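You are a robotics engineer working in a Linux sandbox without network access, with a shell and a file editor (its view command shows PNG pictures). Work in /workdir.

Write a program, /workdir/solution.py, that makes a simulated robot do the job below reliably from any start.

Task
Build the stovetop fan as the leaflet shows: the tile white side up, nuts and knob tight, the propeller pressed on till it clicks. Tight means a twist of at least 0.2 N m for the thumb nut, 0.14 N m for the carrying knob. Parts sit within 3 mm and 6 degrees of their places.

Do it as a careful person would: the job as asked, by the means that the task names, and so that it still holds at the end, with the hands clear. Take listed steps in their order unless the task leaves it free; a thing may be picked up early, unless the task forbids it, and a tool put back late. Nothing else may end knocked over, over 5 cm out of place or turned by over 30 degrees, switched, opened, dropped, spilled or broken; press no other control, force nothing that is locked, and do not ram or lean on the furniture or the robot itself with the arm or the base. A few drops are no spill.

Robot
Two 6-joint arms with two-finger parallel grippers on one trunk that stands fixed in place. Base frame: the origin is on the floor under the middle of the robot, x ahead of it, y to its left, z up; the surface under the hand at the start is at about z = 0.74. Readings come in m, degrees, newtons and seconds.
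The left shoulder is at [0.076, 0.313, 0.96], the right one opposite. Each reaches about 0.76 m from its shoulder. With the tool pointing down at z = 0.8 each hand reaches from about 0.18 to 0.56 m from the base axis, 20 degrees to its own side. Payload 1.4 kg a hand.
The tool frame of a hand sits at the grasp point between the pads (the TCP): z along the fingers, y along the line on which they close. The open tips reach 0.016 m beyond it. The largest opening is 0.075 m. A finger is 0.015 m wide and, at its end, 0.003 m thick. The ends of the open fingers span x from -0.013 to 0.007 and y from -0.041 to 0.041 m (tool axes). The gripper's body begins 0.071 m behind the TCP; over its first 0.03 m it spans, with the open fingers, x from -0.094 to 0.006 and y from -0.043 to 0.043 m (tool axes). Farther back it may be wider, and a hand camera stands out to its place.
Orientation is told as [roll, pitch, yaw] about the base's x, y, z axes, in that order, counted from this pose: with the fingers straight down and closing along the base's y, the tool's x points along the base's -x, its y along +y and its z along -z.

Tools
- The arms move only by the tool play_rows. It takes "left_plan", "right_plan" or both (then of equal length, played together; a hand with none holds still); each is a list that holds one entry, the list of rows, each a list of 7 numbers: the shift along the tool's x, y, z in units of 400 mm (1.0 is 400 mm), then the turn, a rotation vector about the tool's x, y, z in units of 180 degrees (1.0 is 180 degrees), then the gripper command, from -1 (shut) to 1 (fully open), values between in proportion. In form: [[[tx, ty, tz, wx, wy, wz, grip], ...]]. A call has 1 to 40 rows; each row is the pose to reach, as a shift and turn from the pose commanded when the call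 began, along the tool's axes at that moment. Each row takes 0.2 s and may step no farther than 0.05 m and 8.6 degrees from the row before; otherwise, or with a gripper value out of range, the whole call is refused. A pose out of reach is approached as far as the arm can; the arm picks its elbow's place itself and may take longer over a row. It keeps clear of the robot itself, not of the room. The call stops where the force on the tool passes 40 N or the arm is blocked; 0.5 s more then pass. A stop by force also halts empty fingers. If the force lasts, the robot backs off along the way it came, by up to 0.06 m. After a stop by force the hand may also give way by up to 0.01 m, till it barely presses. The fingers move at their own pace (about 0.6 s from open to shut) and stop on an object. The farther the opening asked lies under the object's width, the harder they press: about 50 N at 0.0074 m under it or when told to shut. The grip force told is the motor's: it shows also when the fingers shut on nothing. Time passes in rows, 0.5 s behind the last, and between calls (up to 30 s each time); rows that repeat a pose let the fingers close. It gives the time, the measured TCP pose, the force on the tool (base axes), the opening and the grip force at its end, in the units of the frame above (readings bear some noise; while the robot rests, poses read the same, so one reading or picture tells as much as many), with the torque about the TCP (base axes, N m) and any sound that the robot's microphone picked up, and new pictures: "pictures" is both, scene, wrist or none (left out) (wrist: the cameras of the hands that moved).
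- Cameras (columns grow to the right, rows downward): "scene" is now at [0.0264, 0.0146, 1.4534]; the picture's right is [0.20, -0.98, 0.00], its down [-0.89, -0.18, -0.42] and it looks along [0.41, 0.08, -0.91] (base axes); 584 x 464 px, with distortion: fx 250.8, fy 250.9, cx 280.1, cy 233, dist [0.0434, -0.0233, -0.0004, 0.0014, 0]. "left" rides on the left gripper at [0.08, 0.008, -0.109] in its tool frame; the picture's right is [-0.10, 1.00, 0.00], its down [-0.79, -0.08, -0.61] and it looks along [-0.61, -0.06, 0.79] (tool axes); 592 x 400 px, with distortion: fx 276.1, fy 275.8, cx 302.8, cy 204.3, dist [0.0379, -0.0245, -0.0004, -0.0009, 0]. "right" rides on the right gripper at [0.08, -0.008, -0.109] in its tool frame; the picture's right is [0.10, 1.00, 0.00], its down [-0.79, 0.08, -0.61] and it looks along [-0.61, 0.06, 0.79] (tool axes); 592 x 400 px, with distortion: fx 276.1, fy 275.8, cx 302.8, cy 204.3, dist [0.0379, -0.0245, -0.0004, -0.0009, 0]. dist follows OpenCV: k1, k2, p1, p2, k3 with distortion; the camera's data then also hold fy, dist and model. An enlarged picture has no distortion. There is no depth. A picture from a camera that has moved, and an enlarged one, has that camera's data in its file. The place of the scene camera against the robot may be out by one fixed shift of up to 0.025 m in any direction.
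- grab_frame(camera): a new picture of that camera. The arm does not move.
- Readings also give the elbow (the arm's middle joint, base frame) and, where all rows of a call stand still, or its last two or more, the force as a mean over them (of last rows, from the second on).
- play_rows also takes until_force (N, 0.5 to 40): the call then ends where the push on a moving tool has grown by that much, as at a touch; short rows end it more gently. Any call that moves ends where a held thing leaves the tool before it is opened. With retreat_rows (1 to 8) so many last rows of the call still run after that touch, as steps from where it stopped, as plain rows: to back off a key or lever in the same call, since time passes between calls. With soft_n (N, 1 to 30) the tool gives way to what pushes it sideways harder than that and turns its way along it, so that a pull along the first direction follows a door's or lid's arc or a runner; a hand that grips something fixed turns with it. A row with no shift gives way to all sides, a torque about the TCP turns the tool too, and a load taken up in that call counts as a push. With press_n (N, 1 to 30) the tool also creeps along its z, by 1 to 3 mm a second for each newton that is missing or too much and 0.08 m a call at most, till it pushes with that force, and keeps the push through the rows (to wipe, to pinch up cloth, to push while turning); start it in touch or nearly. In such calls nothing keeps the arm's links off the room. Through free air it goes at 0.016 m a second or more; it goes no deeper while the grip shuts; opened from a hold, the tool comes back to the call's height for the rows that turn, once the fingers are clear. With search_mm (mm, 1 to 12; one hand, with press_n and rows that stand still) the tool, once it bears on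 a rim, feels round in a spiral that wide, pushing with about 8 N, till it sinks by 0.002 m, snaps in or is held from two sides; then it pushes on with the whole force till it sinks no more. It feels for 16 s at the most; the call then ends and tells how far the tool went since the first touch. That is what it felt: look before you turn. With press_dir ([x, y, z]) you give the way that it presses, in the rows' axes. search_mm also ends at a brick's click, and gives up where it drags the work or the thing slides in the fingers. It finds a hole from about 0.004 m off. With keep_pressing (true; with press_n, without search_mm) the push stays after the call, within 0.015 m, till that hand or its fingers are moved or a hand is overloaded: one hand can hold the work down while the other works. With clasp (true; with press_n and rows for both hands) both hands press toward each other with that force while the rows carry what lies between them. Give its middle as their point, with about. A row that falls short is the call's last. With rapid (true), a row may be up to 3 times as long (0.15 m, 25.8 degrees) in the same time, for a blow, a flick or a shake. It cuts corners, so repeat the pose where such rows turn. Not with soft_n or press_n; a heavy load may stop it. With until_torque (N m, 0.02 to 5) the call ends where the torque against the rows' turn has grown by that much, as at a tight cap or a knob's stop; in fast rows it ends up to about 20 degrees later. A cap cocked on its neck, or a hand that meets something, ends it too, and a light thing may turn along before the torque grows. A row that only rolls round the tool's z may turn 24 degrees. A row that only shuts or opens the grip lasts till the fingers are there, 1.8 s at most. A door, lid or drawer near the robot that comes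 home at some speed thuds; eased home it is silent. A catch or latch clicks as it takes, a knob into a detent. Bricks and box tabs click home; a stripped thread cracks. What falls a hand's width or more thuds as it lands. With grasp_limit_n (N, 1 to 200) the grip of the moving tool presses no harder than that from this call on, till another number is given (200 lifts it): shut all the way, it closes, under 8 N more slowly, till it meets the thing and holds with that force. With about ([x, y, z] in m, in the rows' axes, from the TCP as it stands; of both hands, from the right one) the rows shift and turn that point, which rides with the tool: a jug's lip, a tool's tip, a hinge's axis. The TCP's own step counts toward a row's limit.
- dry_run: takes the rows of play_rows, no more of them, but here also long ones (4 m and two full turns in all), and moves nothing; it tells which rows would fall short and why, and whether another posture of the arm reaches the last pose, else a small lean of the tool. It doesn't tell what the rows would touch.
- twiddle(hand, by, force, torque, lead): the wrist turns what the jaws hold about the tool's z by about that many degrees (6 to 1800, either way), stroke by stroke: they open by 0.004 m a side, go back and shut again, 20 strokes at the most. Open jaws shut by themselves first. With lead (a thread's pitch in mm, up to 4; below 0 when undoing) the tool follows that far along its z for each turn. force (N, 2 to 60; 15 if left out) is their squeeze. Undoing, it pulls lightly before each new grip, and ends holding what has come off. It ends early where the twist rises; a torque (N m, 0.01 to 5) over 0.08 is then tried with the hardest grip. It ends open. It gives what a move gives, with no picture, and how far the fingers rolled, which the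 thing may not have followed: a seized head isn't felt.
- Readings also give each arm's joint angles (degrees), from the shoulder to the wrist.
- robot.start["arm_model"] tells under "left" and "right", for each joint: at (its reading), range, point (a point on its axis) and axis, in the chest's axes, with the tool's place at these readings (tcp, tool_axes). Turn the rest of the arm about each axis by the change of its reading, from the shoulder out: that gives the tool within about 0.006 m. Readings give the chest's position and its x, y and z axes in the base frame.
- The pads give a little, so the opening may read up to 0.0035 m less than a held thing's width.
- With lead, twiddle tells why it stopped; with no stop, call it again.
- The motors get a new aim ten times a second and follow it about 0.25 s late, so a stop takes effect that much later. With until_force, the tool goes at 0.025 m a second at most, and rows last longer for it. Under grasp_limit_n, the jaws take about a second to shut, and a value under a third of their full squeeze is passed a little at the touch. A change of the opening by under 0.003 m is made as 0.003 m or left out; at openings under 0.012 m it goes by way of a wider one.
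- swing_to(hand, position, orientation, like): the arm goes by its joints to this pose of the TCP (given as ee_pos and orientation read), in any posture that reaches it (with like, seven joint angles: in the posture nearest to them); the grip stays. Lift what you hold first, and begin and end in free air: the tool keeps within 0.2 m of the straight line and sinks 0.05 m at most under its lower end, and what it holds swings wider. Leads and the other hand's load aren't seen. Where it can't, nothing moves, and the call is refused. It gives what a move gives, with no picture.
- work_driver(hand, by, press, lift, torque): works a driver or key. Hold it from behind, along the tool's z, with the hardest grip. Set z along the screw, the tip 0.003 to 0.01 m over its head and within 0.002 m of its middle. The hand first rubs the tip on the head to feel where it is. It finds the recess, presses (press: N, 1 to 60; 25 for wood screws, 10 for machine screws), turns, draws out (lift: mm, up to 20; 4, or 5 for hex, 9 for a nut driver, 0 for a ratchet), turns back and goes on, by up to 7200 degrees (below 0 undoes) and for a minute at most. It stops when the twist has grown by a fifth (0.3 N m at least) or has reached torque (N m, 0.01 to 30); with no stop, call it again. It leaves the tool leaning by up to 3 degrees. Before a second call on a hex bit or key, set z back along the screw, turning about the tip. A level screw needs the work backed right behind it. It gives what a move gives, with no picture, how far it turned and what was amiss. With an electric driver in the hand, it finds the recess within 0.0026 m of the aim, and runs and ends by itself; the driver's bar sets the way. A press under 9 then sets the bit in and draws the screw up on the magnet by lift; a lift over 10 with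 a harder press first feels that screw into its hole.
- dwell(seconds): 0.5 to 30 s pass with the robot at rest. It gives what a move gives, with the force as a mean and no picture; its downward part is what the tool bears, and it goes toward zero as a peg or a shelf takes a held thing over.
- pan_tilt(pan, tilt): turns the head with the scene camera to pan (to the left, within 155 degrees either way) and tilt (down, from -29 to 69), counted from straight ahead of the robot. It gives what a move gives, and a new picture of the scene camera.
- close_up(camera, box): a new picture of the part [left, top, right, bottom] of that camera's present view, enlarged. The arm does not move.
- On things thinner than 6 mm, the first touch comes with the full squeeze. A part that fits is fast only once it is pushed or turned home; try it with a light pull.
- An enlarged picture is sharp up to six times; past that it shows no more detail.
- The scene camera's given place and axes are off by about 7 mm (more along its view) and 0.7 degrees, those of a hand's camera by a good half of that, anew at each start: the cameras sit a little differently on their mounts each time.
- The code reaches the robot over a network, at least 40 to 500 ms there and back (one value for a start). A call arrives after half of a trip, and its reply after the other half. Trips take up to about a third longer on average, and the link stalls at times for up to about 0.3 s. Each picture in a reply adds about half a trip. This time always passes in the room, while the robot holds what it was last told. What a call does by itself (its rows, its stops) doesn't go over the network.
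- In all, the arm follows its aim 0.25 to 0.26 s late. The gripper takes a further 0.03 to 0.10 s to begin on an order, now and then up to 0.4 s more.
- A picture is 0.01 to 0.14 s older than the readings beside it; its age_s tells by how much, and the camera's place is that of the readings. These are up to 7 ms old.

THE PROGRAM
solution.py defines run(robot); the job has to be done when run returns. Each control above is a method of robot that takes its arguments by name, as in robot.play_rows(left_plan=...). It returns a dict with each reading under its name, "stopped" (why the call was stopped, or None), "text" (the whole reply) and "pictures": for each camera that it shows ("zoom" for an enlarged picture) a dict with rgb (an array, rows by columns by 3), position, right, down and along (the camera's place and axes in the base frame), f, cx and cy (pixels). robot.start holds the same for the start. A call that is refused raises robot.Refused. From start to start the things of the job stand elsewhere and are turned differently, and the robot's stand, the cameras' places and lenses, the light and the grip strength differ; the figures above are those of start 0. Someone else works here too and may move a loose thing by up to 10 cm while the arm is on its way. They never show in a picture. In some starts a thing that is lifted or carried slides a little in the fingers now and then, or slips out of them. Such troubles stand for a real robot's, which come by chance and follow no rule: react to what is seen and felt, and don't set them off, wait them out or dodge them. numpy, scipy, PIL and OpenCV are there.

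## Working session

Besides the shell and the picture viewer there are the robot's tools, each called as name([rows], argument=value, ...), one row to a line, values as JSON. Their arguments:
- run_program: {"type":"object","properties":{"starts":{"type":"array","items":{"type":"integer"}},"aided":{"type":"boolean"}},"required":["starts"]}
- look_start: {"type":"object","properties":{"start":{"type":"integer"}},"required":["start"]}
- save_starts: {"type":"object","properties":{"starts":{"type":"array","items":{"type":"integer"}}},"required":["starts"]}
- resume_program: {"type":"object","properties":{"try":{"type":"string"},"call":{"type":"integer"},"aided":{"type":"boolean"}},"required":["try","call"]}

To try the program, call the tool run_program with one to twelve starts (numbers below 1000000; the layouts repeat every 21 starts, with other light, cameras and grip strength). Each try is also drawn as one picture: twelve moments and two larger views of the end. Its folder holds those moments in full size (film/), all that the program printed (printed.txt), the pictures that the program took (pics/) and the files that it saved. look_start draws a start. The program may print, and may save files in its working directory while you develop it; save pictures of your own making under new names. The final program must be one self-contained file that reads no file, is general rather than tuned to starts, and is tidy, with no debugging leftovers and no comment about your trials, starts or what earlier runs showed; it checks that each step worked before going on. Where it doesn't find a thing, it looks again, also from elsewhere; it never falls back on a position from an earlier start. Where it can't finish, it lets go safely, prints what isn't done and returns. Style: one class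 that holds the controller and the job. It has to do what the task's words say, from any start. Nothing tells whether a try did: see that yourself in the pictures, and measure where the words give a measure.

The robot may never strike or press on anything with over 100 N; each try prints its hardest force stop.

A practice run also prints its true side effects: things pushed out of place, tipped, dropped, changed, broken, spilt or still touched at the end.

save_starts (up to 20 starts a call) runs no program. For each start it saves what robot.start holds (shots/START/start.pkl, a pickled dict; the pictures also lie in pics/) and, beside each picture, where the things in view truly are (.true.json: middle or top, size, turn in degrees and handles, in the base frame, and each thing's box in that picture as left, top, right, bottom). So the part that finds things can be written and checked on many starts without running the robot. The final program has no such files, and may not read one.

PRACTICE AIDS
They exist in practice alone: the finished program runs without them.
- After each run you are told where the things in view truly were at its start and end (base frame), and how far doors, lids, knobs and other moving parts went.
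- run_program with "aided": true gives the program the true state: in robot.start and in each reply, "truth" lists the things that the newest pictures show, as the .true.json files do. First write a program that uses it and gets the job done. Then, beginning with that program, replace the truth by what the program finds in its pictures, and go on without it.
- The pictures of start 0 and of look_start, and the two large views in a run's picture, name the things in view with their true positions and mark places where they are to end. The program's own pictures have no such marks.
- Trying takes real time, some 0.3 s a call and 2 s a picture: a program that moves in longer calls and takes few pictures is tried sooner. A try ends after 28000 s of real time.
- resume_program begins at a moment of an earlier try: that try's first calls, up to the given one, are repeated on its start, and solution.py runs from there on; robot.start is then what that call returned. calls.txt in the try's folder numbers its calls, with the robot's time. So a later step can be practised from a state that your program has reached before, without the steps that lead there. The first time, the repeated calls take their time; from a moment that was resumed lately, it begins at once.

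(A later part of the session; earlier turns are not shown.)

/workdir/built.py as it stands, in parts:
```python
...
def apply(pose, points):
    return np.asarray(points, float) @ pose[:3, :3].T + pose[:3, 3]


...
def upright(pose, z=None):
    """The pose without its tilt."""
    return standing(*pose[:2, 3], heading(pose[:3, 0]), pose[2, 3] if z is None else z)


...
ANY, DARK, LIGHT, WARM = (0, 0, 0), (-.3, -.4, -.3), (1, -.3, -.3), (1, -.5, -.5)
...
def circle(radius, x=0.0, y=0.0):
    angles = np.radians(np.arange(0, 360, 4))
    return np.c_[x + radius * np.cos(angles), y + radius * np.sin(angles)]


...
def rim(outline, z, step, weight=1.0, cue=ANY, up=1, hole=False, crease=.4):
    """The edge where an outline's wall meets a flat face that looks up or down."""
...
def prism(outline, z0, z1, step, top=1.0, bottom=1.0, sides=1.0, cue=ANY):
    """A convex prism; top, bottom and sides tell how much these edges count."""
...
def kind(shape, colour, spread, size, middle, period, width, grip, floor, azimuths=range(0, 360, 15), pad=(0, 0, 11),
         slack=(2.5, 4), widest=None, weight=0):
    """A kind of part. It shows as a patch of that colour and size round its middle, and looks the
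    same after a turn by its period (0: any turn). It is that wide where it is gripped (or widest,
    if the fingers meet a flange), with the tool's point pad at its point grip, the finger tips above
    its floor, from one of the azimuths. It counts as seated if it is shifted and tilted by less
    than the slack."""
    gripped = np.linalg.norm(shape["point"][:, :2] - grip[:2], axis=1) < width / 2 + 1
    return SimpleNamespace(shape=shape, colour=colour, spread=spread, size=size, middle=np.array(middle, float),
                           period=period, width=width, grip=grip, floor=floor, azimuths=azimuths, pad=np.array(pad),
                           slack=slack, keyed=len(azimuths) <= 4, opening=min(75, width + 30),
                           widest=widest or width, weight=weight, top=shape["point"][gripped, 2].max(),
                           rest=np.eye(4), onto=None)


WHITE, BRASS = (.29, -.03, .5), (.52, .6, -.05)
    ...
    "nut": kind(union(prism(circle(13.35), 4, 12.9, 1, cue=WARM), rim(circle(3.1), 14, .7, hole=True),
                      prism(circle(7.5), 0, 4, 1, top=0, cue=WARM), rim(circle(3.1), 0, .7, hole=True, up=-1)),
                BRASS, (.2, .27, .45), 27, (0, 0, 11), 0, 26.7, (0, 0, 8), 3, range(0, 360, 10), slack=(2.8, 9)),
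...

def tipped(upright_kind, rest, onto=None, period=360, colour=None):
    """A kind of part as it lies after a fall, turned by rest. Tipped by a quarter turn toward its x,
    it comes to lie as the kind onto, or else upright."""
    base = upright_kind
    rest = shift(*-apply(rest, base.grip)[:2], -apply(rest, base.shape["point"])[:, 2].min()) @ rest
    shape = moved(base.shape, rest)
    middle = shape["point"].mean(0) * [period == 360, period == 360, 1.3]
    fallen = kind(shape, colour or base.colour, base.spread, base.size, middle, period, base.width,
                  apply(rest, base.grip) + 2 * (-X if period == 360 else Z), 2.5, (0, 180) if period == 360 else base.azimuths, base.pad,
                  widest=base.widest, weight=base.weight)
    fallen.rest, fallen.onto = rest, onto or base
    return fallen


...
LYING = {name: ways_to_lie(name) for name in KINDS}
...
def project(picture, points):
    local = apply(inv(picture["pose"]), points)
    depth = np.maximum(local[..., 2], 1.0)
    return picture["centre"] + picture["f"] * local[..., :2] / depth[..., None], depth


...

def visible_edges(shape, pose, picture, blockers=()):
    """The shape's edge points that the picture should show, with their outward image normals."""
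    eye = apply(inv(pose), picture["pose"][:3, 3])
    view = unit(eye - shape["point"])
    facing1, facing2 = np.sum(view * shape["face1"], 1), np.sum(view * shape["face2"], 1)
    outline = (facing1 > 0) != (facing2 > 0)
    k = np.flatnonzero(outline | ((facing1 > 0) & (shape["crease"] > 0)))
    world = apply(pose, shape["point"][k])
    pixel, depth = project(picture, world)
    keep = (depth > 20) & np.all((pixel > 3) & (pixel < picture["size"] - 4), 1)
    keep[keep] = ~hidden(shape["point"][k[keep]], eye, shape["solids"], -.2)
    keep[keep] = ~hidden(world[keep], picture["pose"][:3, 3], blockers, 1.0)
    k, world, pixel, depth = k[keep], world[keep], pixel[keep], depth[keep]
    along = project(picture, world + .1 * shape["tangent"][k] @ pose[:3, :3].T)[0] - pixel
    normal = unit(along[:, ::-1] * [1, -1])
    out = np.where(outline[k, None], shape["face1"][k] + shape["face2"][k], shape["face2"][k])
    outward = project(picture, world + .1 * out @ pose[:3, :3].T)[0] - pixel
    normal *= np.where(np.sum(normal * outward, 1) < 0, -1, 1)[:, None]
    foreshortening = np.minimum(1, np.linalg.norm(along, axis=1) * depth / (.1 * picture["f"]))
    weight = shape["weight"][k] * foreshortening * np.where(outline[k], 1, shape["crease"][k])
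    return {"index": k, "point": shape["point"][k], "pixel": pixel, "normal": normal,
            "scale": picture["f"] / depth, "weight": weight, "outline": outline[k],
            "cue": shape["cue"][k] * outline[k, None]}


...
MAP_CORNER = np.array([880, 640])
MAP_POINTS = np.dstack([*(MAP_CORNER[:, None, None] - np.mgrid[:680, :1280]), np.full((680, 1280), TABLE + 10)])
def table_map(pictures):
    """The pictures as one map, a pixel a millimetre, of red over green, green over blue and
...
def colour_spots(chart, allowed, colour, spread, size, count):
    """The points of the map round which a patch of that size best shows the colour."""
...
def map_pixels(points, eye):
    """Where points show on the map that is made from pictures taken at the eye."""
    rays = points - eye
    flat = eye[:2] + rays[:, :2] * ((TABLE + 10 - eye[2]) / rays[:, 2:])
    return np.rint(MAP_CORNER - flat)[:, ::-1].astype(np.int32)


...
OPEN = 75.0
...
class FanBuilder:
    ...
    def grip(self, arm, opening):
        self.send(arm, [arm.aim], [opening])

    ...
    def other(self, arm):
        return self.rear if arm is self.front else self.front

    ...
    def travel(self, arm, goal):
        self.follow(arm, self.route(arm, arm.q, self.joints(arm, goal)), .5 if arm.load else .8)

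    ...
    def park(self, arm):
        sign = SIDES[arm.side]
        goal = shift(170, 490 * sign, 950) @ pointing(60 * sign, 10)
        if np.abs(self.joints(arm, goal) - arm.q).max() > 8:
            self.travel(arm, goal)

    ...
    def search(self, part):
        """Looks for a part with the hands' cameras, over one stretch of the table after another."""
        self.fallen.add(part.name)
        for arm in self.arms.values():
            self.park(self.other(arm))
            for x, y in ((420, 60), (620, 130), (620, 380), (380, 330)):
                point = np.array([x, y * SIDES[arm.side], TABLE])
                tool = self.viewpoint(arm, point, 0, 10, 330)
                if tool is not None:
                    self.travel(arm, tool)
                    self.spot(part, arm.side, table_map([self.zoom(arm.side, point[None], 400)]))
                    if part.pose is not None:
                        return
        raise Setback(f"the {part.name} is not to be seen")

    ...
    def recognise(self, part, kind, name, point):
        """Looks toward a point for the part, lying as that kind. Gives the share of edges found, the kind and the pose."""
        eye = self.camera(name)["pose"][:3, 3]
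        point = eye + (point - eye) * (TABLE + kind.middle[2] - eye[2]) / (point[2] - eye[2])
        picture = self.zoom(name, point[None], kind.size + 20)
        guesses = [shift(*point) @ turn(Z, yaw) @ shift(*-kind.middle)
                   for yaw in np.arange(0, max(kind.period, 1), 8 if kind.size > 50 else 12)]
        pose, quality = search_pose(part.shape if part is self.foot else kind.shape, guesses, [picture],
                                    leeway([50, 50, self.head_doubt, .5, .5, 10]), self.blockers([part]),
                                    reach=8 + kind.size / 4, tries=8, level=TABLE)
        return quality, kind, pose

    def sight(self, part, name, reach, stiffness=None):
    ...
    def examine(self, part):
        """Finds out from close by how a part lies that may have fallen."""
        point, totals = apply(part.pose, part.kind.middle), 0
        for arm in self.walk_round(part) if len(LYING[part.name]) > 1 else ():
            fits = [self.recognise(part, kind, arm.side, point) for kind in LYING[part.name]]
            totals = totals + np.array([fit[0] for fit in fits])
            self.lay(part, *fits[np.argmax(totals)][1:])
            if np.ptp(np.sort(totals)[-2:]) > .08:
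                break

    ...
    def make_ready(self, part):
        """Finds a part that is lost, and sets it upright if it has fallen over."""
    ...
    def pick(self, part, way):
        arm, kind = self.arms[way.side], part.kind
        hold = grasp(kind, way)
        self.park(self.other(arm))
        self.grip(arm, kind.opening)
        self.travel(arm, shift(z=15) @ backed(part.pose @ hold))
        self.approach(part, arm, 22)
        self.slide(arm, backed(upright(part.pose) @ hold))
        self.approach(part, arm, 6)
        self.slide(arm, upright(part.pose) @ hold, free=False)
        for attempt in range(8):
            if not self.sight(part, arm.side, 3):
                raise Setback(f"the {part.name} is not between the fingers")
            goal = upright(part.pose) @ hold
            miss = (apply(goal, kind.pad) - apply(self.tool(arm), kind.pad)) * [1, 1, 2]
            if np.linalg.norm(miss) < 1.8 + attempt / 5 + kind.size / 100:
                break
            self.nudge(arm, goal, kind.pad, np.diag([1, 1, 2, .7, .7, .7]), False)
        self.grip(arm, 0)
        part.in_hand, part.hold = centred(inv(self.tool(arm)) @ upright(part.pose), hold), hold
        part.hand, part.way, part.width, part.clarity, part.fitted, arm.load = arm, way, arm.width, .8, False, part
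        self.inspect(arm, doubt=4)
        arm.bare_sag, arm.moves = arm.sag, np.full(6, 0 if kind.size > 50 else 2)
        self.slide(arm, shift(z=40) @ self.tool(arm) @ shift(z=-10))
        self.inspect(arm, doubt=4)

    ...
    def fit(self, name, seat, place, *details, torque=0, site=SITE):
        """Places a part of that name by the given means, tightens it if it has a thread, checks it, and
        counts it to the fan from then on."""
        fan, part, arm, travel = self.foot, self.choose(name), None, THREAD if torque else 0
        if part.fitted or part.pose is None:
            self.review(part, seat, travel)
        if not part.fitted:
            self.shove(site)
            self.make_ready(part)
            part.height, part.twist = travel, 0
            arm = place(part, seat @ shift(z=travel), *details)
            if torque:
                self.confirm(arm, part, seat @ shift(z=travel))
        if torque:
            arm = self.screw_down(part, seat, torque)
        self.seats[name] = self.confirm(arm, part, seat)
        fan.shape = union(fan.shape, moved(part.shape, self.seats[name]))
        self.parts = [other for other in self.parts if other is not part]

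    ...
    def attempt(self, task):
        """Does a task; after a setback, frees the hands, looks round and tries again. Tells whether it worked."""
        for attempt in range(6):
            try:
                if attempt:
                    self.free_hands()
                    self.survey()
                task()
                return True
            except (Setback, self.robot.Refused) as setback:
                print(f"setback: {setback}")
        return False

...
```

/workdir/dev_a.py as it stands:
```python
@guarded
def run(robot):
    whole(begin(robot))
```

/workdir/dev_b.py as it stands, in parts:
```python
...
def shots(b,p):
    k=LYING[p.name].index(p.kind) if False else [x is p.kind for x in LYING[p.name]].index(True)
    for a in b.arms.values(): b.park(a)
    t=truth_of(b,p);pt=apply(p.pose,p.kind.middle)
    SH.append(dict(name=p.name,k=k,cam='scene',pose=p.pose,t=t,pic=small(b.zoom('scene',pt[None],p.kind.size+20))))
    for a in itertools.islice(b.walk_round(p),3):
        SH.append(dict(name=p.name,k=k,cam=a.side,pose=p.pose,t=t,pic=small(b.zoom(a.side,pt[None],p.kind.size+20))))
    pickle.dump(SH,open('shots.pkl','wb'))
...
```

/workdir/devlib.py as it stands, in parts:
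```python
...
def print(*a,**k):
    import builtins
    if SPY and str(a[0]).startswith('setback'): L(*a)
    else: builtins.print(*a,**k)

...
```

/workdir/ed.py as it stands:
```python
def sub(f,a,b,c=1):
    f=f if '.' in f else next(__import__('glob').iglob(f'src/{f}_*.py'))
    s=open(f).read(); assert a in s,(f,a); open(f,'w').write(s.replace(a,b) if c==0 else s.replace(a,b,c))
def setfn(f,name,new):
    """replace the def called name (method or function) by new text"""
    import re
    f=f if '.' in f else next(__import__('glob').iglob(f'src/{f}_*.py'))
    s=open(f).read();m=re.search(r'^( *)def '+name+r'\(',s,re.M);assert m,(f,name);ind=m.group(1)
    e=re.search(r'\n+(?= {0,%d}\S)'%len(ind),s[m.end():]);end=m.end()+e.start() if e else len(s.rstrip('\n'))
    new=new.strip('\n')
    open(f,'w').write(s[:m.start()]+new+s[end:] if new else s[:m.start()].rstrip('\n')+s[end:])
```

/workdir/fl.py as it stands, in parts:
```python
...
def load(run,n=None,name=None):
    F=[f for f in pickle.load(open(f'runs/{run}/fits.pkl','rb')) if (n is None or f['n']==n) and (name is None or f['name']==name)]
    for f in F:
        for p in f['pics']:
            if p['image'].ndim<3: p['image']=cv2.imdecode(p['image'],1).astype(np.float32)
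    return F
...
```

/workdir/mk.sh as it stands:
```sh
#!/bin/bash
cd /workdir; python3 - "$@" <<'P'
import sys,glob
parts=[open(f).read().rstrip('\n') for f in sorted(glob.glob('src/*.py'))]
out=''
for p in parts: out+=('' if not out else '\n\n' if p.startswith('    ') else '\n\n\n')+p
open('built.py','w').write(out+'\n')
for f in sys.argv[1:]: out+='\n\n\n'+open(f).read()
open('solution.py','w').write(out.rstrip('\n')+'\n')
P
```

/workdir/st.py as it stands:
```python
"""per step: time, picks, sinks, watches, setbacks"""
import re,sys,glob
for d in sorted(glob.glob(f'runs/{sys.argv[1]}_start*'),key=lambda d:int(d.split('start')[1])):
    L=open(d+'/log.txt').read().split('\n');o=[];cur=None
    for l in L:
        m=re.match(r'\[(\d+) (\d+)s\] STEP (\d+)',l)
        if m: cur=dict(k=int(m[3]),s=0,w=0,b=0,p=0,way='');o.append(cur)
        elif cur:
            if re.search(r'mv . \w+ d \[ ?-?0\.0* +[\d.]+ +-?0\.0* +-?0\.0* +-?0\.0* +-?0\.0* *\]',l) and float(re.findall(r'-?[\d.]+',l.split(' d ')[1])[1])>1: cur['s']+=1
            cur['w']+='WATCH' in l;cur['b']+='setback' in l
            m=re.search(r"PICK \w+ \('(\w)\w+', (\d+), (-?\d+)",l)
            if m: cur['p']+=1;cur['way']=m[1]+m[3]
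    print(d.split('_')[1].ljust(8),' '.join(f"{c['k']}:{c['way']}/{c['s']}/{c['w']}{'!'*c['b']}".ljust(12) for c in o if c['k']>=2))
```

View /workdir/tmp/m.png

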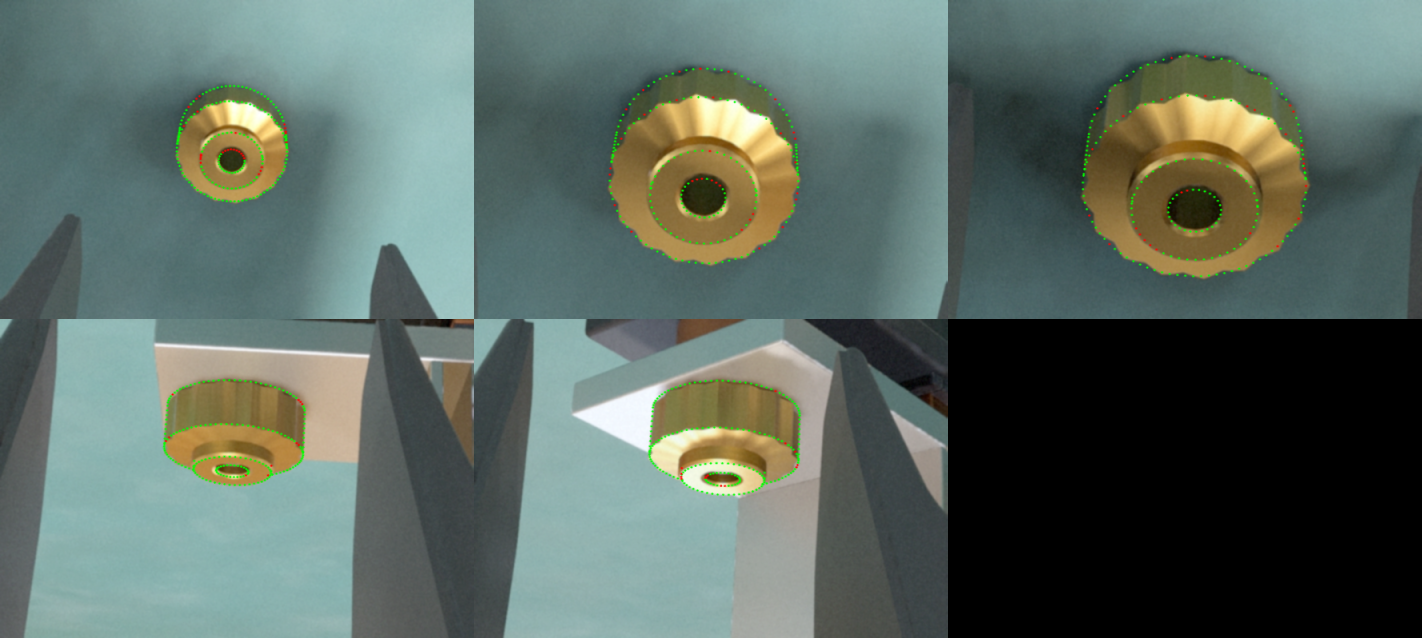

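```bash
cd /workdir; python3 - <<'P'
from ed import *
sub('c','prism(circle(7.5), 0, 4, 1, top=0, cue=WARM), rim(circle(3.1), 0, .7, hole=True, up=-1))','prism(circle(7.55), 0, 2.5, 1, top=0, cue=WARM), rim(circle(3.4), 0, .7, hole=True, up=-1))')
sub('c','''def tipped(upright_kind, rest, onto=None, period=360, colour=None):
    """A kind of part as it lies after a fall, turned by rest. Tipped by a quarter turn toward its x,
    it comes to lie as the kind onto, or else upright."""
    base = upright_kind
''','''def tipped(base, rest, onto=None, period=360):
    """A kind of part as it lies after a fall, turned by rest. Tipped by a quarter turn toward its x,
    it comes to lie as the kind onto, or else upright."""
''')
sub('c','''    fallen = kind(shape, colour or base.colour, base.spread, base.size, middle, period, base.width,
                  apply(rest, base.grip) + 2 * (-X if period == 360 else Z), 2.5, (0, 180) if period == 360 else base.azimuths, base.pad,
                  widest=base.widest, weight=base.weight)
    fallen.rest, fallen.onto = rest, onto or base
''','''    grip, azimuths = (-2 * X, (0, 180)) if period == 360 else (2 * Z, base.azimuths)
    fallen = kind(shape, (.55, .3, -.2), (.45, .5, .7), base.size, middle, period, base.width, apply(rest, base.grip) + grip,
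                  2.5, azimuths, base.pad, widest=base.widest, weight=base.weight)
    fallen.rest, fallen.onto, fallen.white = rest, onto or base, False if base.white and period < 360 else None
''')
sub('c','rest=np.eye(4), onto=None)','rest=np.eye(4), onto=None, white=colour == WHITE or None)')
sub('d','''def visible_edges(''','''def is_white(picture, point):
    """Whether the level face round a point is white rather than brass or copper."""
    pixels = project(picture, point + np.pad(circle(6), ((0, 0), (0, 1))))[0][None].astype(np.float32)
    red, _, blue = np.median(cv2.remap(picture["image"], pixels, None, cv2.INTER_LINEAR)[0], 0)
    return red < 1.5 * blue


def visible_edges(''')
sub('l','''        return quality, kind, pose
''','''        if kind.white is not None and kind.white != is_white(picture, apply(pose, Z * kind.top)):
            quality -= .15
        return quality, kind, pose
''')
sub('l','''                self.park(self.other(arm))
                self.travel(arm, tool)
                yield arm''','''                self.park(self.other(arm))
                self.travel(arm, tool)
                self.grip(arm, OPEN)
                yield arm''')
sub('l','np.ptp(np.sort(totals)[-2:]) > .08','np.ptp(np.sort(totals)[-2:]) > .14')
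sub('src/p_job.py','''            self.make_ready(part)
''','''            self.make_ready(part)
            self.fallen.add(name)
''')
sub('src/p_job.py','for attempt in range(6):','for attempt in range(8):')
P
./mk.sh; cat > tmp/col.py <<'P'
import pickle,sys
exec(open('built.py').read())
np.set_printoptions(precision=2,suppress=True,linewidth=200)
from mont import montage
ims=[]
for s in (1,3,5,8):
    for x in pickle.load(open(f'runs/070_start{s}/shots.pkl','rb')):
        pic=dict(x['pic'],image=x['pic']['image'].astype(np.float32));k=LYING[x['name']][x['k']]
        if k.white is not None: print(x['name'],x['k'],x['cam'],is_white(pic,apply(x['pose'],Z*k.top)))
        if x['cam']!='scene' or not x['k']: continue
        colours=np.zeros(MAP_POINTS.shape,np.float32)
        pixels=project(pic,MAP_POINTS)[0].astype(np.float32);inside=np.all((pixels>1)&(pixels<pic['size']-2),2)
        chart=table_map([pic]);pt=apply(x['pose'],k.middle);c=map_pixels(pt[None],pic['pose'][:3,3])[0]
        near=np.hypot(*(np.mgrid[:680,:1280]-c[::-1,None,None]))<k.size*.9
        sp=colour_spots(chart,inside&near,k.colour,k.spread,k.size,2)
        print(x['name'],x['k'],[(np.round(p[:2]-(MAP_CORNER-c[::-1])),round(float(sc),2)) for p,sc in sp])
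P
python3 tmp/col.py
```

```text
block 1 [(array([10., 27.]), 0.22)]
knob 1 [(array([1., 1.]), 0.65), (array([ -7., -30.]), 0.07)]
knob 2 [(array([-4.,  0.]), 0.61), (array([27., -8.]), 0.06)]
block 2 [(array([10., 14.]), 0.19)]
tile 0 scene True
tile 0 left True
tile 0 left True
tile 0 left True
tile 1 [(array([-4., -8.]), 0.34), (array([35.,  1.]), 0.08)]
spacer 1 [(array([-2.,  2.]), 0.49), (array([-24.,   3.]), 0.04)]
thermometer 0 scene True
thermometer 0 left True
thermometer 0 left True
thermometer 0 left True
thermometer 1 [(array([6., 1.]), 0.43), (array([40.,  3.]), 0.06)]
thermometer 2 scene False
thermometer 2 [(array([8., 1.]), 0.38), (array([22., 32.]), 0.07)]
thermometer 2 left False
thermometer 2 left False
thermometer 2 left False
motor 1 [(array([-6., -4.]), 0.32), (array([-37.,  10.]), 0.06)]
motor 2 [(array([-7.,  2.]), 0.2)]
```

```bash
cd /workdir; cp -r src src_v5; ./mk.sh devlib.py dev_a.py; python3 -c "import solution"
```

```text
(no output)
```

run_program(starts=[0,1,2,3,4,5,6,7,8,9,10,11], aided=true)

```text
start 0: the program ran to its end; ended at 3096 s after 1803 calls; force stops 0; side effects: none; picture: runs/071_start0/film.png
truly, at the start (base frame, m): fan foot middle [0.605, 0.02, 0.791], turned -178.0 degrees; round thermometer middle [0.696, 0.173, 0.747], turned -50.0 degrees; thermo tile middle [0.322, 0.418, 0.745], turned -35.0 degrees; finned block middle [0.577, 0.395, 0.79], turned 45.0 degrees; fan motor middle [0.361, 0.083, 0.755], turned -63.0 degrees; insulating spacer middle [0.545, 0.228, 0.745], turned -2.0 degrees; insulating spacer middle [0.414, 0.299, 0.745], turned -24.0 degrees; thumb nut middle [0.404, -0.087, 0.747], turned 116.0 degrees; thumb nut middle [0.371, -0.225, 0.747], turned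 -102.0 degrees; carrying knob middle [0.753, 0.48, 0.754], turned -85.0 degrees; propeller middle [0.512, -0.232, 0.755], turned -3.0 degrees
truly, at the end (base frame, m): fan foot middle [0.357, -0.01, 0.791], turned 3.0 degrees; round thermometer middle [0.358, -0.05, 0.755], turned -70.0 degrees; thermo tile middle [0.356, 0.007, 0.819], turned -87.0 degrees; finned block middle [0.357, 0.005, 0.874], turned 2.0 degrees; fan motor middle [0.359, -0.04, 0.878], turned 2.0 degrees; insulating spacer middle [0.296, 0.005, 0.819], turned -20.0 degrees; thumb nut middle [0.296, 0.005, 0.838], turned 88.0 degrees; carrying knob middle [0.357, 0.008, 0.93], turned -146.0 degrees; propeller middle [0.36, -0.064, 0.877], turned 2.0 degrees
DONE

start 1: the program ran to its end; ended at 2078 s after 1335 calls; force stops 0; side effects: none; picture: runs/071_start1/film.png
truly, at the start (base frame, m): fan foot middle [0.314, -0.025, 0.791], turned -60.0 degrees; round thermometer middle [0.57, -0.135, 0.747], turned -151.0 degrees; thermo tile middle [0.479, 0.093, 0.745], turned -38.0 degrees; finned block middle [0.587, 0.217, 0.79], turned -105.0 degrees; fan motor middle [0.453, -0.207, 0.755], turned -101.0 degrees; insulating spacer middle [0.545, 0.029, 0.745], turned 3.0 degrees; insulating spacer middle [0.477, 0.157, 0.745], turned 69.0 degrees; thumb nut middle [0.508, -0.279, 0.747], turned -176.0 degrees; thumb nut middle [0.381, -0.318, 0.747], turned 40.0 degrees; carrying knob middle [0.672, -0.027, 0.754], turned -23.0 degrees; propeller middle [0.539, -0.455, 0.755], turned 47.0 degrees
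truly, at the end (base frame, m): fan foot middle [0.343, 0.012, 0.791], turned -46.0 degrees; round thermometer middle [0.314, -0.015, 0.755], turned -122.0 degrees; thermo tile middle [0.355, 0.025, 0.819], turned -136.0 degrees; finned block middle [0.353, 0.022, 0.874], turned -46.0 degrees; fan motor middle [0.453, -0.207, 0.755], turned -101.0 degrees; insulating spacer middle [0.313, 0.068, 0.819], turned -16.0 degrees; insulating spacer middle [0.397, -0.018, 0.819], turned 134.0 degrees; thumb nut middle [0.314, 0.068, 0.838], turned 144.0 degrees; thumb nut middle [0.376, -0.303, 0.754], turned -2.0 degrees; carrying knob middle [0.672, -0.027, 0.754], turned -23.0 degrees; propeller middle [0.539, -0.455, 0.755], turned 47.0 degrees
FAILED the second thumb nut

start 2: the program ran to its end; ended at 3568 s after 2369 calls; force stops 0; side effects: none; picture: runs/071_start2/film.png
truly, at the start (base frame, m): fan foot middle [0.356, -0.014, 0.791], turned 142.0 degrees; round thermometer middle [0.756, 0.263, 0.747], turned 29.0 degrees; thermo tile middle [0.461, 0.175, 0.745], turned -151.0 degrees; finned block middle [0.615, 0.036, 0.79], turned -1.0 degrees; fan motor middle [0.551, -0.128, 0.755], turned -112.0 degrees; insulating spacer middle [0.395, 0.201, 0.745], turned 48.0 degrees; insulating spacer middle [0.622, 0.267, 0.745], turned 167.0 degrees; thumb nut middle [0.389, -0.324, 0.747], turned -48.0 degrees; thumb nut middle [0.409, -0.166, 0.747], turned -136.0 degrees; carrying knob middle [0.342, 0.163, 0.754], turned -82.0 degrees; propeller middle [0.576, -0.281, 0.755], turned -107.0 degrees
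truly, at the end (base frame, m): fan foot middle [0.353, 0.0, 0.791], turned 3.0 degrees; round thermometer middle [0.355, -0.041, 0.755], turned 125.0 degrees; thermo tile middle [0.352, 0.018, 0.819], turned -177.0 degrees; finned block middle [0.351, 0.015, 0.874], turned 4.0 degrees; fan motor middle [0.354, -0.03, 0.878], turned 4.0 degrees; insulating spacer middle [0.412, 0.021, 0.819], turned -22.0 degrees; insulating spacer middle [0.292, 0.014, 0.819], turned 165.0 degrees; thumb nut middle [0.292, 0.015, 0.838], turned -80.0 degrees; carrying knob middle [0.351, 0.018, 0.93], turned -109.0 degrees; propeller middle [0.355, -0.054, 0.877], turned 28.0 degrees
DONE

start 3: the program ran to its end; ended at 2874 s after 1538 calls; force stops 0; side effects: none; picture: runs/071_start3/film.png
truly, at the start (base frame, m): fan foot middle [0.617, -0.009, 0.791], turned 105.0 degrees; round thermometer middle [0.507, 0.334, 0.747], turned -176.0 degrees; thermo tile middle [0.439, -0.01, 0.745], turned -153.0 degrees; finned block middle [0.513, 0.18, 0.79], turned -85.0 degrees; fan motor middle [0.487, -0.082, 0.755], turned -97.0 degrees; insulating spacer middle [0.458, 0.406, 0.745], turned 68.0 degrees; insulating spacer middle [0.658, 0.314, 0.745], turned 132.0 degrees; thumb nut middle [0.361, -0.029, 0.747], turned 6.0 degrees; thumb nut middle [0.44, -0.381, 0.747], turned -153.0 degrees; carrying knob middle [0.597, 0.168, 0.754], turned -151.0 degrees; propeller middle [0.57, -0.27, 0.755], turned 83.0 degrees
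truly, at the end (base frame, m): fan foot middle [0.338, -0.003, 0.791], turned 2.0 degrees; round thermometer middle [0.339, -0.043, 0.755], turned -177.0 degrees; thermo tile middle [0.338, 0.015, 0.819], turned -88.0 degrees; finned block middle [0.338, 0.012, 0.874], turned 2.0 degrees; fan motor middle [0.34, -0.032, 0.878], turned 2.0 degrees; insulating spacer middle [0.397, 0.017, 0.819], turned -39.0 degrees; insulating spacer middle [0.277, 0.013, 0.819], turned 127.0 degrees; thumb nut middle [0.278, 0.014, 0.838], turned -15.0 degrees; carrying knob middle [0.338, 0.016, 0.931], turned -135.0 degrees; propeller middle [0.341, -0.056, 0.877], turned 46.0 degrees
DONE

start 4: the program ran to its end; ended at 2305 s after 1539 calls; force stops 0; side effects: none; picture: runs/071_start4/film.png
truly, at the start (base frame, m): fan foot middle [0.456, 0.001, 0.791], turned -179.0 degrees; round thermometer middle [0.489, 0.153, 0.747], turned 2.0 degrees; thermo tile middle [0.633, 0.342, 0.745], turned 94.0 degrees; finned block middle [0.636, 0.094, 0.79], turned 56.0 degrees; fan motor middle [0.601, -0.06, 0.755], turned -95.0 degrees; insulating spacer middle [0.514, 0.382, 0.745], turned -63.0 degrees; insulating spacer middle [0.435, 0.259, 0.745], turned -33.0 degrees; thumb nut middle [0.283, -0.239, 0.747], turned 164.0 degrees; thumb nut middle [0.376, -0.226, 0.747], turned -164.0 degrees; carrying knob middle [0.54, 0.217, 0.754], turned -149.0 degrees; propeller middle [0.547, -0.236, 0.755], turned -109.0 degrees
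truly, at the end (base frame, m): fan foot middle [0.348, -0.005, 0.791], turned 2.0 degrees; round thermometer middle [0.35, -0.045, 0.755], turned 93.0 degrees; thermo tile middle [0.347, 0.014, 0.819], turned 92.0 degrees; finned block middle [0.348, 0.011, 0.874], turned 2.0 degrees; fan motor middle [0.349, -0.034, 0.878], turned 2.0 degrees; insulating spacer middle [0.288, 0.013, 0.819], turned -18.0 degrees; insulating spacer middle [0.407, 0.016, 0.819], turned -116.0 degrees; thumb nut middle [0.287, 0.012, 0.838], turned -155.0 degrees; carrying knob middle [0.348, 0.014, 0.93], turned -131.0 degrees; propeller middle [0.35, -0.058, 0.877], turned 11.0 degrees
DONE

start 5: the program ran to its end; ended at 2006 s after 1915 calls; force stops 0; side effects: none; picture: runs/071_start5/film.png
truly, at the start (base frame, m): fan foot middle [0.544, -0.114, 0.791], turned -98.0 degrees; round thermometer middle [0.675, -0.061, 0.747], turned -18.0 degrees; thermo tile middle [0.55, 0.313, 0.745], turned 97.0 degrees; finned block middle [0.736, 0.172, 0.79], turned -101.0 degrees; fan motor middle [0.513, -0.245, 0.755], turned -71.0 degrees; insulating spacer middle [0.465, 0.054, 0.745], turned 142.0 degrees; insulating spacer middle [0.393, 0.096, 0.745], turned -37.0 degrees; thumb nut middle [0.394, -0.095, 0.747], turned -74.0 degrees; thumb nut middle [0.696, -0.179, 0.747], turned -12.0 degrees; carrying knob middle [0.482, 0.348, 0.754], turned 44.0 degrees; propeller middle [0.536, -0.502, 0.755], turned 27.0 degrees
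truly, at the end (base frame, m): fan foot middle [0.335, 0.011, 0.791], turned -45.0 degrees; round thermometer middle [0.307, -0.018, 0.755], turned 14.0 degrees; thermo tile middle [0.348, 0.024, 0.819], turned 45.0 degrees; finned block middle [0.347, 0.022, 0.874], turned -45.0 degrees; fan motor middle [0.513, -0.245, 0.755], turned -71.0 degrees; insulating spacer middle [0.305, 0.066, 0.819], turned 134.0 degrees; insulating spacer middle [0.391, -0.018, 0.819], turned -138.0 degrees; thumb nut middle [0.321, 0.057, 0.838], turned -54.0 degrees; thumb nut middle [0.547, -0.153, 0.747], turned 9.0 degrees; carrying knob middle [0.482, 0.348, 0.754], turned 44.0 degrees; propeller middle [0.536, -0.502, 0.755], turned 27.0 degrees
FAILED the first thumb nut

start 6: the program ran to its end; ended at 3157 s after 1906 calls; force stops 0; side effects: none; picture: runs/071_start6/film.png
truly, at the start (base frame, m): fan foot middle [0.365, -0.003, 0.791], turned 159.0 degrees; round thermometer middle [0.517, 0.303, 0.747], turned 62.0 degrees; thermo tile middle [0.617, 0.026, 0.745], turned -136.0 degrees; finned block middle [0.695, 0.317, 0.79], turned 33.0 degrees; fan motor middle [0.463, -0.164, 0.755], turned -72.0 degrees; insulating spacer middle [0.64, 0.451, 0.745], turned -147.0 degrees; insulating spacer middle [0.328, 0.401, 0.745], turned 71.0 degrees; thumb nut middle [0.611, 0.159, 0.747], turned 111.0 degrees; thumb nut middle [0.32, -0.134, 0.747], turned 79.0 degrees; carrying knob middle [0.448, 0.252, 0.754], turned -140.0 degrees; propeller middle [0.625, -0.155, 0.755], turned -146.0 degrees
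truly, at the end (base frame, m): fan foot middle [0.352, -0.009, 0.791], turned 3.0 degrees; round thermometer middle [0.354, -0.048, 0.755], turned 154.0 degrees; thermo tile middle [0.35, 0.009, 0.819], turned -86.0 degrees; finned block middle [0.35, 0.007, 0.874], turned 3.0 degrees; fan motor middle [0.353, -0.037, 0.878], turned 3.0 degrees; insulating spacer middle [0.29, 0.005, 0.819], turned -46.0 degrees; insulating spacer middle [0.41, 0.013, 0.819], turned -33.0 degrees; thumb nut middle [0.291, 0.006, 0.838], turned 157.0 degrees; carrying knob middle [0.35, 0.01, 0.93], turned -132.0 degrees; propeller middle [0.354, -0.062, 0.877], turned 4.0 degrees
DONE

start 7: the program ran to its end; ended at 2226 s after 2050 calls; force stops 0; side effects: none; picture: runs/071_start7/film.png
truly, at the start (base frame, m): fan foot middle [0.452, 0.104, 0.791], turned 143.0 degrees; round thermometer middle [0.401, 0.456, 0.747], turned -134.0 degrees; thermo tile middle [0.301, 0.206, 0.745], turned 177.0 degrees; finned block middle [0.645, 0.198, 0.79], turned -134.0 degrees; fan motor middle [0.477, -0.047, 0.755], turned -91.0 degrees; insulating spacer middle [0.333, 0.455, 0.745], turned 70.0 degrees; insulating spacer middle [0.395, 0.237, 0.745], turned -168.0 degrees; thumb nut middle [0.661, 0.011, 0.747], turned 174.0 degrees; thumb nut middle [0.414, -0.036, 0.747], turned -51.0 degrees; carrying knob middle [0.558, 0.383, 0.754], turned 30.0 degrees; propeller middle [0.562, -0.187, 0.755], turned -77.0 degrees
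truly, at the end (base frame, m): fan foot middle [0.33, 0.018, 0.791], turned -45.0 degrees; round thermometer middle [0.302, -0.01, 0.755], turned -132.0 degrees; thermo tile middle [0.342, 0.03, 0.819], turned 135.0 degrees; finned block middle [0.341, 0.028, 0.874], turned -45.0 degrees; fan motor middle [0.49, -0.047, 0.755], turned -19.0 degrees; insulating spacer middle [0.301, 0.073, 0.819], turned -8.0 degrees; insulating spacer middle [0.384, -0.012, 0.819], turned 70.0 degrees; thumb nut middle [0.661, 0.011, 0.747], turned 174.0 degrees; thumb nut middle [0.418, -0.107, 0.747], turned -78.0 degrees; carrying knob middle [0.558, 0.383, 0.754], turned 30.0 degrees; propeller middle [0.562, -0.187, 0.755], turned -77.0 degrees
FAILED the first thumb nut

start 8: the program ran to its end; ended at 2258 s after 1432 calls; force stops 0; side effects: none; picture: runs/071_start8/film.png
truly, at the start (base frame, m): fan foot middle [0.461, 0.035, 0.791], turned -168.0 degrees; round thermometer middle [0.45, 0.301, 0.747], turned 53.0 degrees; thermo tile middle [0.619, -0.054, 0.745], turned -114.0 degrees; finned block middle [0.741, 0.372, 0.79], turned -10.0 degrees; fan motor middle [0.458, -0.14, 0.755], turned -108.0 degrees; insulating spacer middle [0.474, 0.208, 0.745], turned -70.0 degrees; insulating spacer middle [0.596, 0.293, 0.745], turned 28.0 degrees; thumb nut middle [0.548, -0.119, 0.747], turned 11.0 degrees; thumb nut middle [0.323, -0.047, 0.747], turned -25.0 degrees; carrying knob middle [0.545, 0.391, 0.754], turned 33.0 degrees; propeller middle [0.578, -0.266, 0.755], turned 1.0 degrees
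truly, at the end (base frame, m): fan foot middle [0.342, -0.003, 0.791], turned 2.0 degrees; round thermometer middle [0.344, -0.043, 0.755], turned 89.0 degrees; thermo tile middle [0.341, 0.015, 0.819], turned -88.0 degrees; finned block middle [0.342, 0.012, 0.874], turned 2.0 degrees; fan motor middle [0.344, -0.033, 0.878], turned 2.0 degrees; insulating spacer middle [0.401, 0.017, 0.819], turned 37.0 degrees; insulating spacer middle [0.281, 0.012, 0.819], turned 29.0 degrees; thumb nut middle [0.401, 0.017, 0.838], turned 136.0 degrees; thumb nut middle [0.281, 0.013, 0.838], turned -37.0 degrees; carrying knob middle [0.342, 0.015, 0.93], turned 31.0 degrees; propeller middle [0.345, -0.057, 0.877], turned 2.0 degrees
DONE

start 9: the program ran to its end; ended at 3947 s after 2430 calls; force stops 0; side effects: none; picture: runs/071_start9/film.png
truly, at the start (base frame, m): fan foot middle [0.523, -0.111, 0.791], turned 174.0 degrees; round thermometer middle [0.268, 0.156, 0.747], turned 48.0 degrees; thermo tile middle [0.448, 0.078, 0.745], turned 49.0 degrees; finned block middle [0.499, 0.37, 0.79], turned -145.0 degrees; fan motor middle [0.41, -0.233, 0.755], turned -77.0 degrees; insulating spacer middle [0.409, -0.013, 0.745], turned 26.0 degrees; insulating spacer middle [0.445, 0.162, 0.745], turned -119.0 degrees; thumb nut middle [0.604, -0.277, 0.747], turned 68.0 degrees; thumb nut middle [0.454, -0.399, 0.747], turned 133.0 degrees; carrying knob middle [0.607, 0.121, 0.754], turned 156.0 degrees; propeller middle [0.571, -0.43, 0.755], turned -89.0 degrees
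truly, at the end (base frame, m): fan foot middle [0.349, -0.007, 0.791], turned 3.0 degrees; round thermometer middle [0.351, -0.047, 0.755], turned 86.0 degrees; thermo tile middle [0.348, 0.011, 0.819], turned 93.0 degrees; finned block middle [0.349, 0.008, 0.874], turned 2.0 degrees; fan motor middle [0.351, -0.036, 0.878], turned 2.0 degrees; insulating spacer middle [0.409, 0.014, 0.819], turned 112.0 degrees; insulating spacer middle [0.289, 0.008, 0.819], turned -86.0 degrees; thumb nut middle [0.289, 0.009, 0.838], turned 89.0 degrees; carrying knob middle [0.349, 0.011, 0.93], turned 159.0 degrees; propeller middle [0.352, -0.06, 0.877], turned 57.0 degrees
DONE

start 10: the program ran to its end; ended at 932 s after 614 calls; force stops 0; side effects: none; picture: runs/071_start10/film.png
truly, at the start (base frame, m): fan foot middle [0.446, 0.04, 0.791], turned 3.0 degrees; round thermometer middle [0.492, 0.177, 0.747], turned -120.0 degrees; thermo tile middle [0.3, 0.21, 0.745], turned -31.0 degrees; finned block middle [0.719, 0.175, 0.79], turned -95.0 degrees; fan motor middle [0.498, -0.084, 0.755], turned -78.0 degrees; insulating spacer middle [0.676, 0.303, 0.745], turned 16.0 degrees; insulating spacer middle [0.664, 0.041, 0.745], turned -154.0 degrees; thumb nut middle [0.493, -0.147, 0.747], turned -80.0 degrees; thumb nut middle [0.401, -0.192, 0.747], turned -157.0 degrees; carrying knob middle [0.6, 0.312, 0.754], turned -113.0 degrees; propeller middle [0.648, -0.099, 0.755], turned -10.0 degrees
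truly, at the end (base frame, m): fan foot middle [0.32, 0.011, 0.791], turned -45.0 degrees; round thermometer middle [0.293, -0.017, 0.755], turned -151.0 degrees; thermo tile middle [0.334, 0.025, 0.819], turned -44.0 degrees; finned block middle [0.719, 0.175, 0.79], turned -95.0 degrees; fan motor middle [0.498, -0.084, 0.755], turned -78.0 degrees; insulating spacer middle [0.676, 0.303, 0.745], turned 16.0 degrees; insulating spacer middle [0.377, -0.018, 0.819], turned -171.0 degrees; thumb nut middle [0.493, -0.147, 0.747], turned -80.0 degrees; thumb nut middle [0.401, -0.192, 0.747], turned -157.0 degrees; carrying knob middle [0.6, 0.312, 0.754], turned -113.0 degrees; propeller middle [0.648, -0.099, 0.755], turned -10.0 degrees
FAILED the second spacer

start 11: the program ran to its end; ended at 2436 s after 1530 calls; force stops 0; side effects: none; picture: runs/071_start11/film.png
truly, at the start (base frame, m): fan foot middle [0.507, 0.012, 0.791], turned -89.0 degrees; round thermometer middle [0.493, 0.429, 0.747], turned -147.0 degrees; thermo tile middle [0.548, 0.325, 0.745], turned -48.0 degrees; finned block middle [0.72, 0.335, 0.79], turned -17.0 degrees; fan motor middle [0.503, -0.143, 0.755], turned -55.0 degrees; insulating spacer middle [0.335, 0.093, 0.745], turned 11.0 degrees; insulating spacer middle [0.632, 0.154, 0.745], turned -109.0 degrees; thumb nut middle [0.366, -0.041, 0.747], turned -107.0 degrees; thumb nut middle [0.581, -0.125, 0.747], turned 22.0 degrees; carrying knob middle [0.437, 0.32, 0.754], turned -21.0 degrees; propeller middle [0.548, -0.376, 0.755], turned -149.0 degrees
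truly, at the end (base frame, m): fan foot middle [0.344, -0.003, 0.791], turned 2.0 degrees; round thermometer middle [0.345, -0.043, 0.755], turned -152.0 degrees; thermo tile middle [0.343, 0.016, 0.819], turned -88.0 degrees; finned block middle [0.344, 0.013, 0.874], turned 2.0 degrees; fan motor middle [0.345, -0.031, 0.878], turned 2.0 degrees; insulating spacer middle [0.403, 0.017, 0.819], turned 119.0 degrees; insulating spacer middle [0.283, 0.013, 0.819], turned -93.0 degrees; thumb nut middle [0.283, 0.014, 0.838], turned -171.0 degrees; carrying knob middle [0.344, 0.017, 0.93], turned -24.0 degrees; propeller middle [0.346, -0.055, 0.877], turned -146.0 degrees
DONE
```

```bash
cd /workdir; python3 st.py 071; for s in 0 1 2 3 4 5 6 7 8 9 10 11; do echo "== $s"; grep -E "setback|FAILED" runs/071_start$s/log.txt | cut -c1-110; done
```

```text
start0   2:r40/1/8    3:l0/1/13    4:l0/1/11!   5:l0/1/8     6:l20/1/21!  7:r30/8/40!  8:r30/7/31   9:l10/1/13!! 10:r40/1/9   11:r-10/0/21
start1   2:r35/1/8    3:l0/1/8     4:l0/1/6     5:l20/1/8    6:l20/1/15   7:r30/4/19   8:r30/0/0!!!!!!!!
start2   2:r35/1/9    3:l0/1/13!   4:l0/3/20    5:l10/1/11   6:l20/1/31!  7:l30/18/88!! 8:r30/28/142!!! 9:l10/1/5    10:r40/1/10  11:r-10/0/10
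start3   2:r40/1/8    3:r0/1/8     4:l0/1/6     5:l10/1/8    6:l10/1/8    7:r30/1/6    8:r30/4/17   9:l10/1/5    10:r40/1/8   11:r-10/0/44
start4   2:r40/1/10   3:l0/1/14    4:l0/1/9     5:l0/1/15    6:l20/1/14   7:r30/4/18   8:r30/15/78! 9:l10/1/6    10:r40/2/9   11:r-10/0/8!
start5   2:r35/1/8!   3:l10/1/13!  4:l0/1/7     5:l20/1/8    6:l20/1/14   7:r30/48/237!!!!!!!!
start6   2:r40/1/10   3:l20/1/14   4:l0/1/6     5:l0/1/12    6:l10/2/20   7:l30/4/18   8:r40/31/143!!! 9:l10/1/7    10:r40/1/8   11:r-20/0/9 
start7   2:r40/1/9    3:l0/1/8     4:l0/1/8     5:l0/1/8     6:l20/1/10   7:r30/64/345!!!!!!!!
start8   2:r40/1/10!  3:l20/1/14   4:l0/1/6     5:l20/1/7    6:l20/1/8    7:l30/7/33   8:r30/7/34   9:l10/1/5    10:r40/1/15  11:r-10/0/14
start9   2:r35/1/9    3:l0/1/13    4:r0/1/9     5:l0/1/11    6:l0/1/14    7:r30/39/191!!!!! 8:r30/7/41!! 9:l10/1/6    10:r40/1/11  11:r-10/0/33
start10  2:r40/1/8!   3:l0/1/10    4:l20/1/6    5:l45/0/0!!!!!!!!
start11  2:r40/1/10   3:l10/1/10   4:l0/1/8     5:l20/1/7    6:l20/1/9    7:r30/7/46   8:r30/7/35   9:l10/1/15   10:r40/1/7   11:r-10/0/23
== 0
[296 512s] setback: the left arm was stopped: stopped in row 9 (left hand): the held thing left the tool; the 
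[512 776s] setback: the block does not show at the fan
[625 966s] setback: the right arm was stopped: stopped in row 5 (right hand): the held thing left the tool; th
[1219 2129s] setback: the knob is not between the fingers
[1298 2238s] setback: the knob does not show between the fingers
== 1
[598 1100s] setback: the right arm was stopped: stopped in row 11 (right hand): the held thing left the tool; 
[703 1231s] setback: the nut is not to be seen
[808 1373s] setback: the nut is not to be seen
[911 1509s] setback: the nut is not to be seen
[1016 1646s] setback: the nut is not to be seen
[1122 1783s] setback: the nut is not to be seen
[1226 1919s] setback: the nut is not to be seen
[1330 2058s] setback: the nut is not to be seen
[1331 2058s] FAILED the second thumb nut
== 2
[315 514s] setback: the tile does not sit in its place
[574 812s] setback: the block does not come to rest over its place
[822 1116s] setback: the nut does not go in
[996 1310s] setback: the nut does not go in
[1411 2014s] setback: the nut does not go in
[1564 2181s] setback: the nut does not go in
[1727 2356s] setback: the nut does not go in
== 3
[181 324s] setback: the fingers do not hold the foot
== 4
[865 1151s] setback: the nut does not go in
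[1401 2127s] setback: the propeller is not where it was
== 5
[116 182s] setback: the nut is not where it was
[201 310s] setback: the right arm was stopped: stopped in row 7 (right hand): the held thing left the tool; th
[389 507s] setback: the tile does not sit in its place
[797 948s] setback: the nut does not sit in its place
[913 1059s] setback: the nut is not to be seen
[990 1149s] setback: the right arm was stopped: stopped in row 7 (right hand): the held thing left the tool; t
[1167 1307s] setback: the nut does not go in
[1332 1460s] setback: the nut does not go in
[1514 1622s] setback: the nut does not go in
[1705 1796s] setback: the nut does not go in
[1900 1974s] setback: the nut does not go in
[1901 1974s] FAILED the first thumb nut
== 6
[932 1522s] setback: the nut does not go in
[1101 1716s] setback: the nut does not go in
[1262 1902s] setback: the nut does not go in
== 7
[92 149s] setback: the nut is not where it was
[724 907s] setback: the nut does not go in
[904 1088s] setback: the nut does not go in
[1103 1281s] setback: the nut does not go in
[1293 1468s] setback: the nut does not go in
[1467 1638s] setback: the nut does not go in
[1654 1823s] setback: the nut does not go in
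[1822 1992s] setback: the nut does not go in
[2035 2195s] setback: the nut does not go in
[2036 2195s] FAILED the first thumb nut
== 8
[154 252s] setback: the thermometer is not where it was
== 9
[582 885s] setback: the nut does not go in
[747 1094s] setback: the nut does not go in
[917 1309s] setback: the nut does not go in
[968 1386s] setback: the nut is not where it was
[1133 1580s] setback: the nut does not go in
[1467 2230s] setback: the right arm was stopped: stopped in row 11 (right hand): the held thing left the tool;
[1570 2418s] setback: the right arm was stopped: stopped in row 10 (right hand): the held thing left the tool;
== 10
[115 216s] setback: the thermometer is not where it was
[355 560s] setback: the spacer is not between the fingers
[391 611s] setback: the spacer is not between the fingers
[427 663s] setback: the spacer is not between the fingers
[463 714s] setback: the spacer is not between the fingers
[499 765s] setback: the spacer is not between the fingers
[535 816s] setback: the spacer is not between the fingers
[571 867s] setback: the spacer is not between the fingers
[607 920s] setback: the spacer is not between the fingers
[608 920s] FAILED the second spacer
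== 11
```

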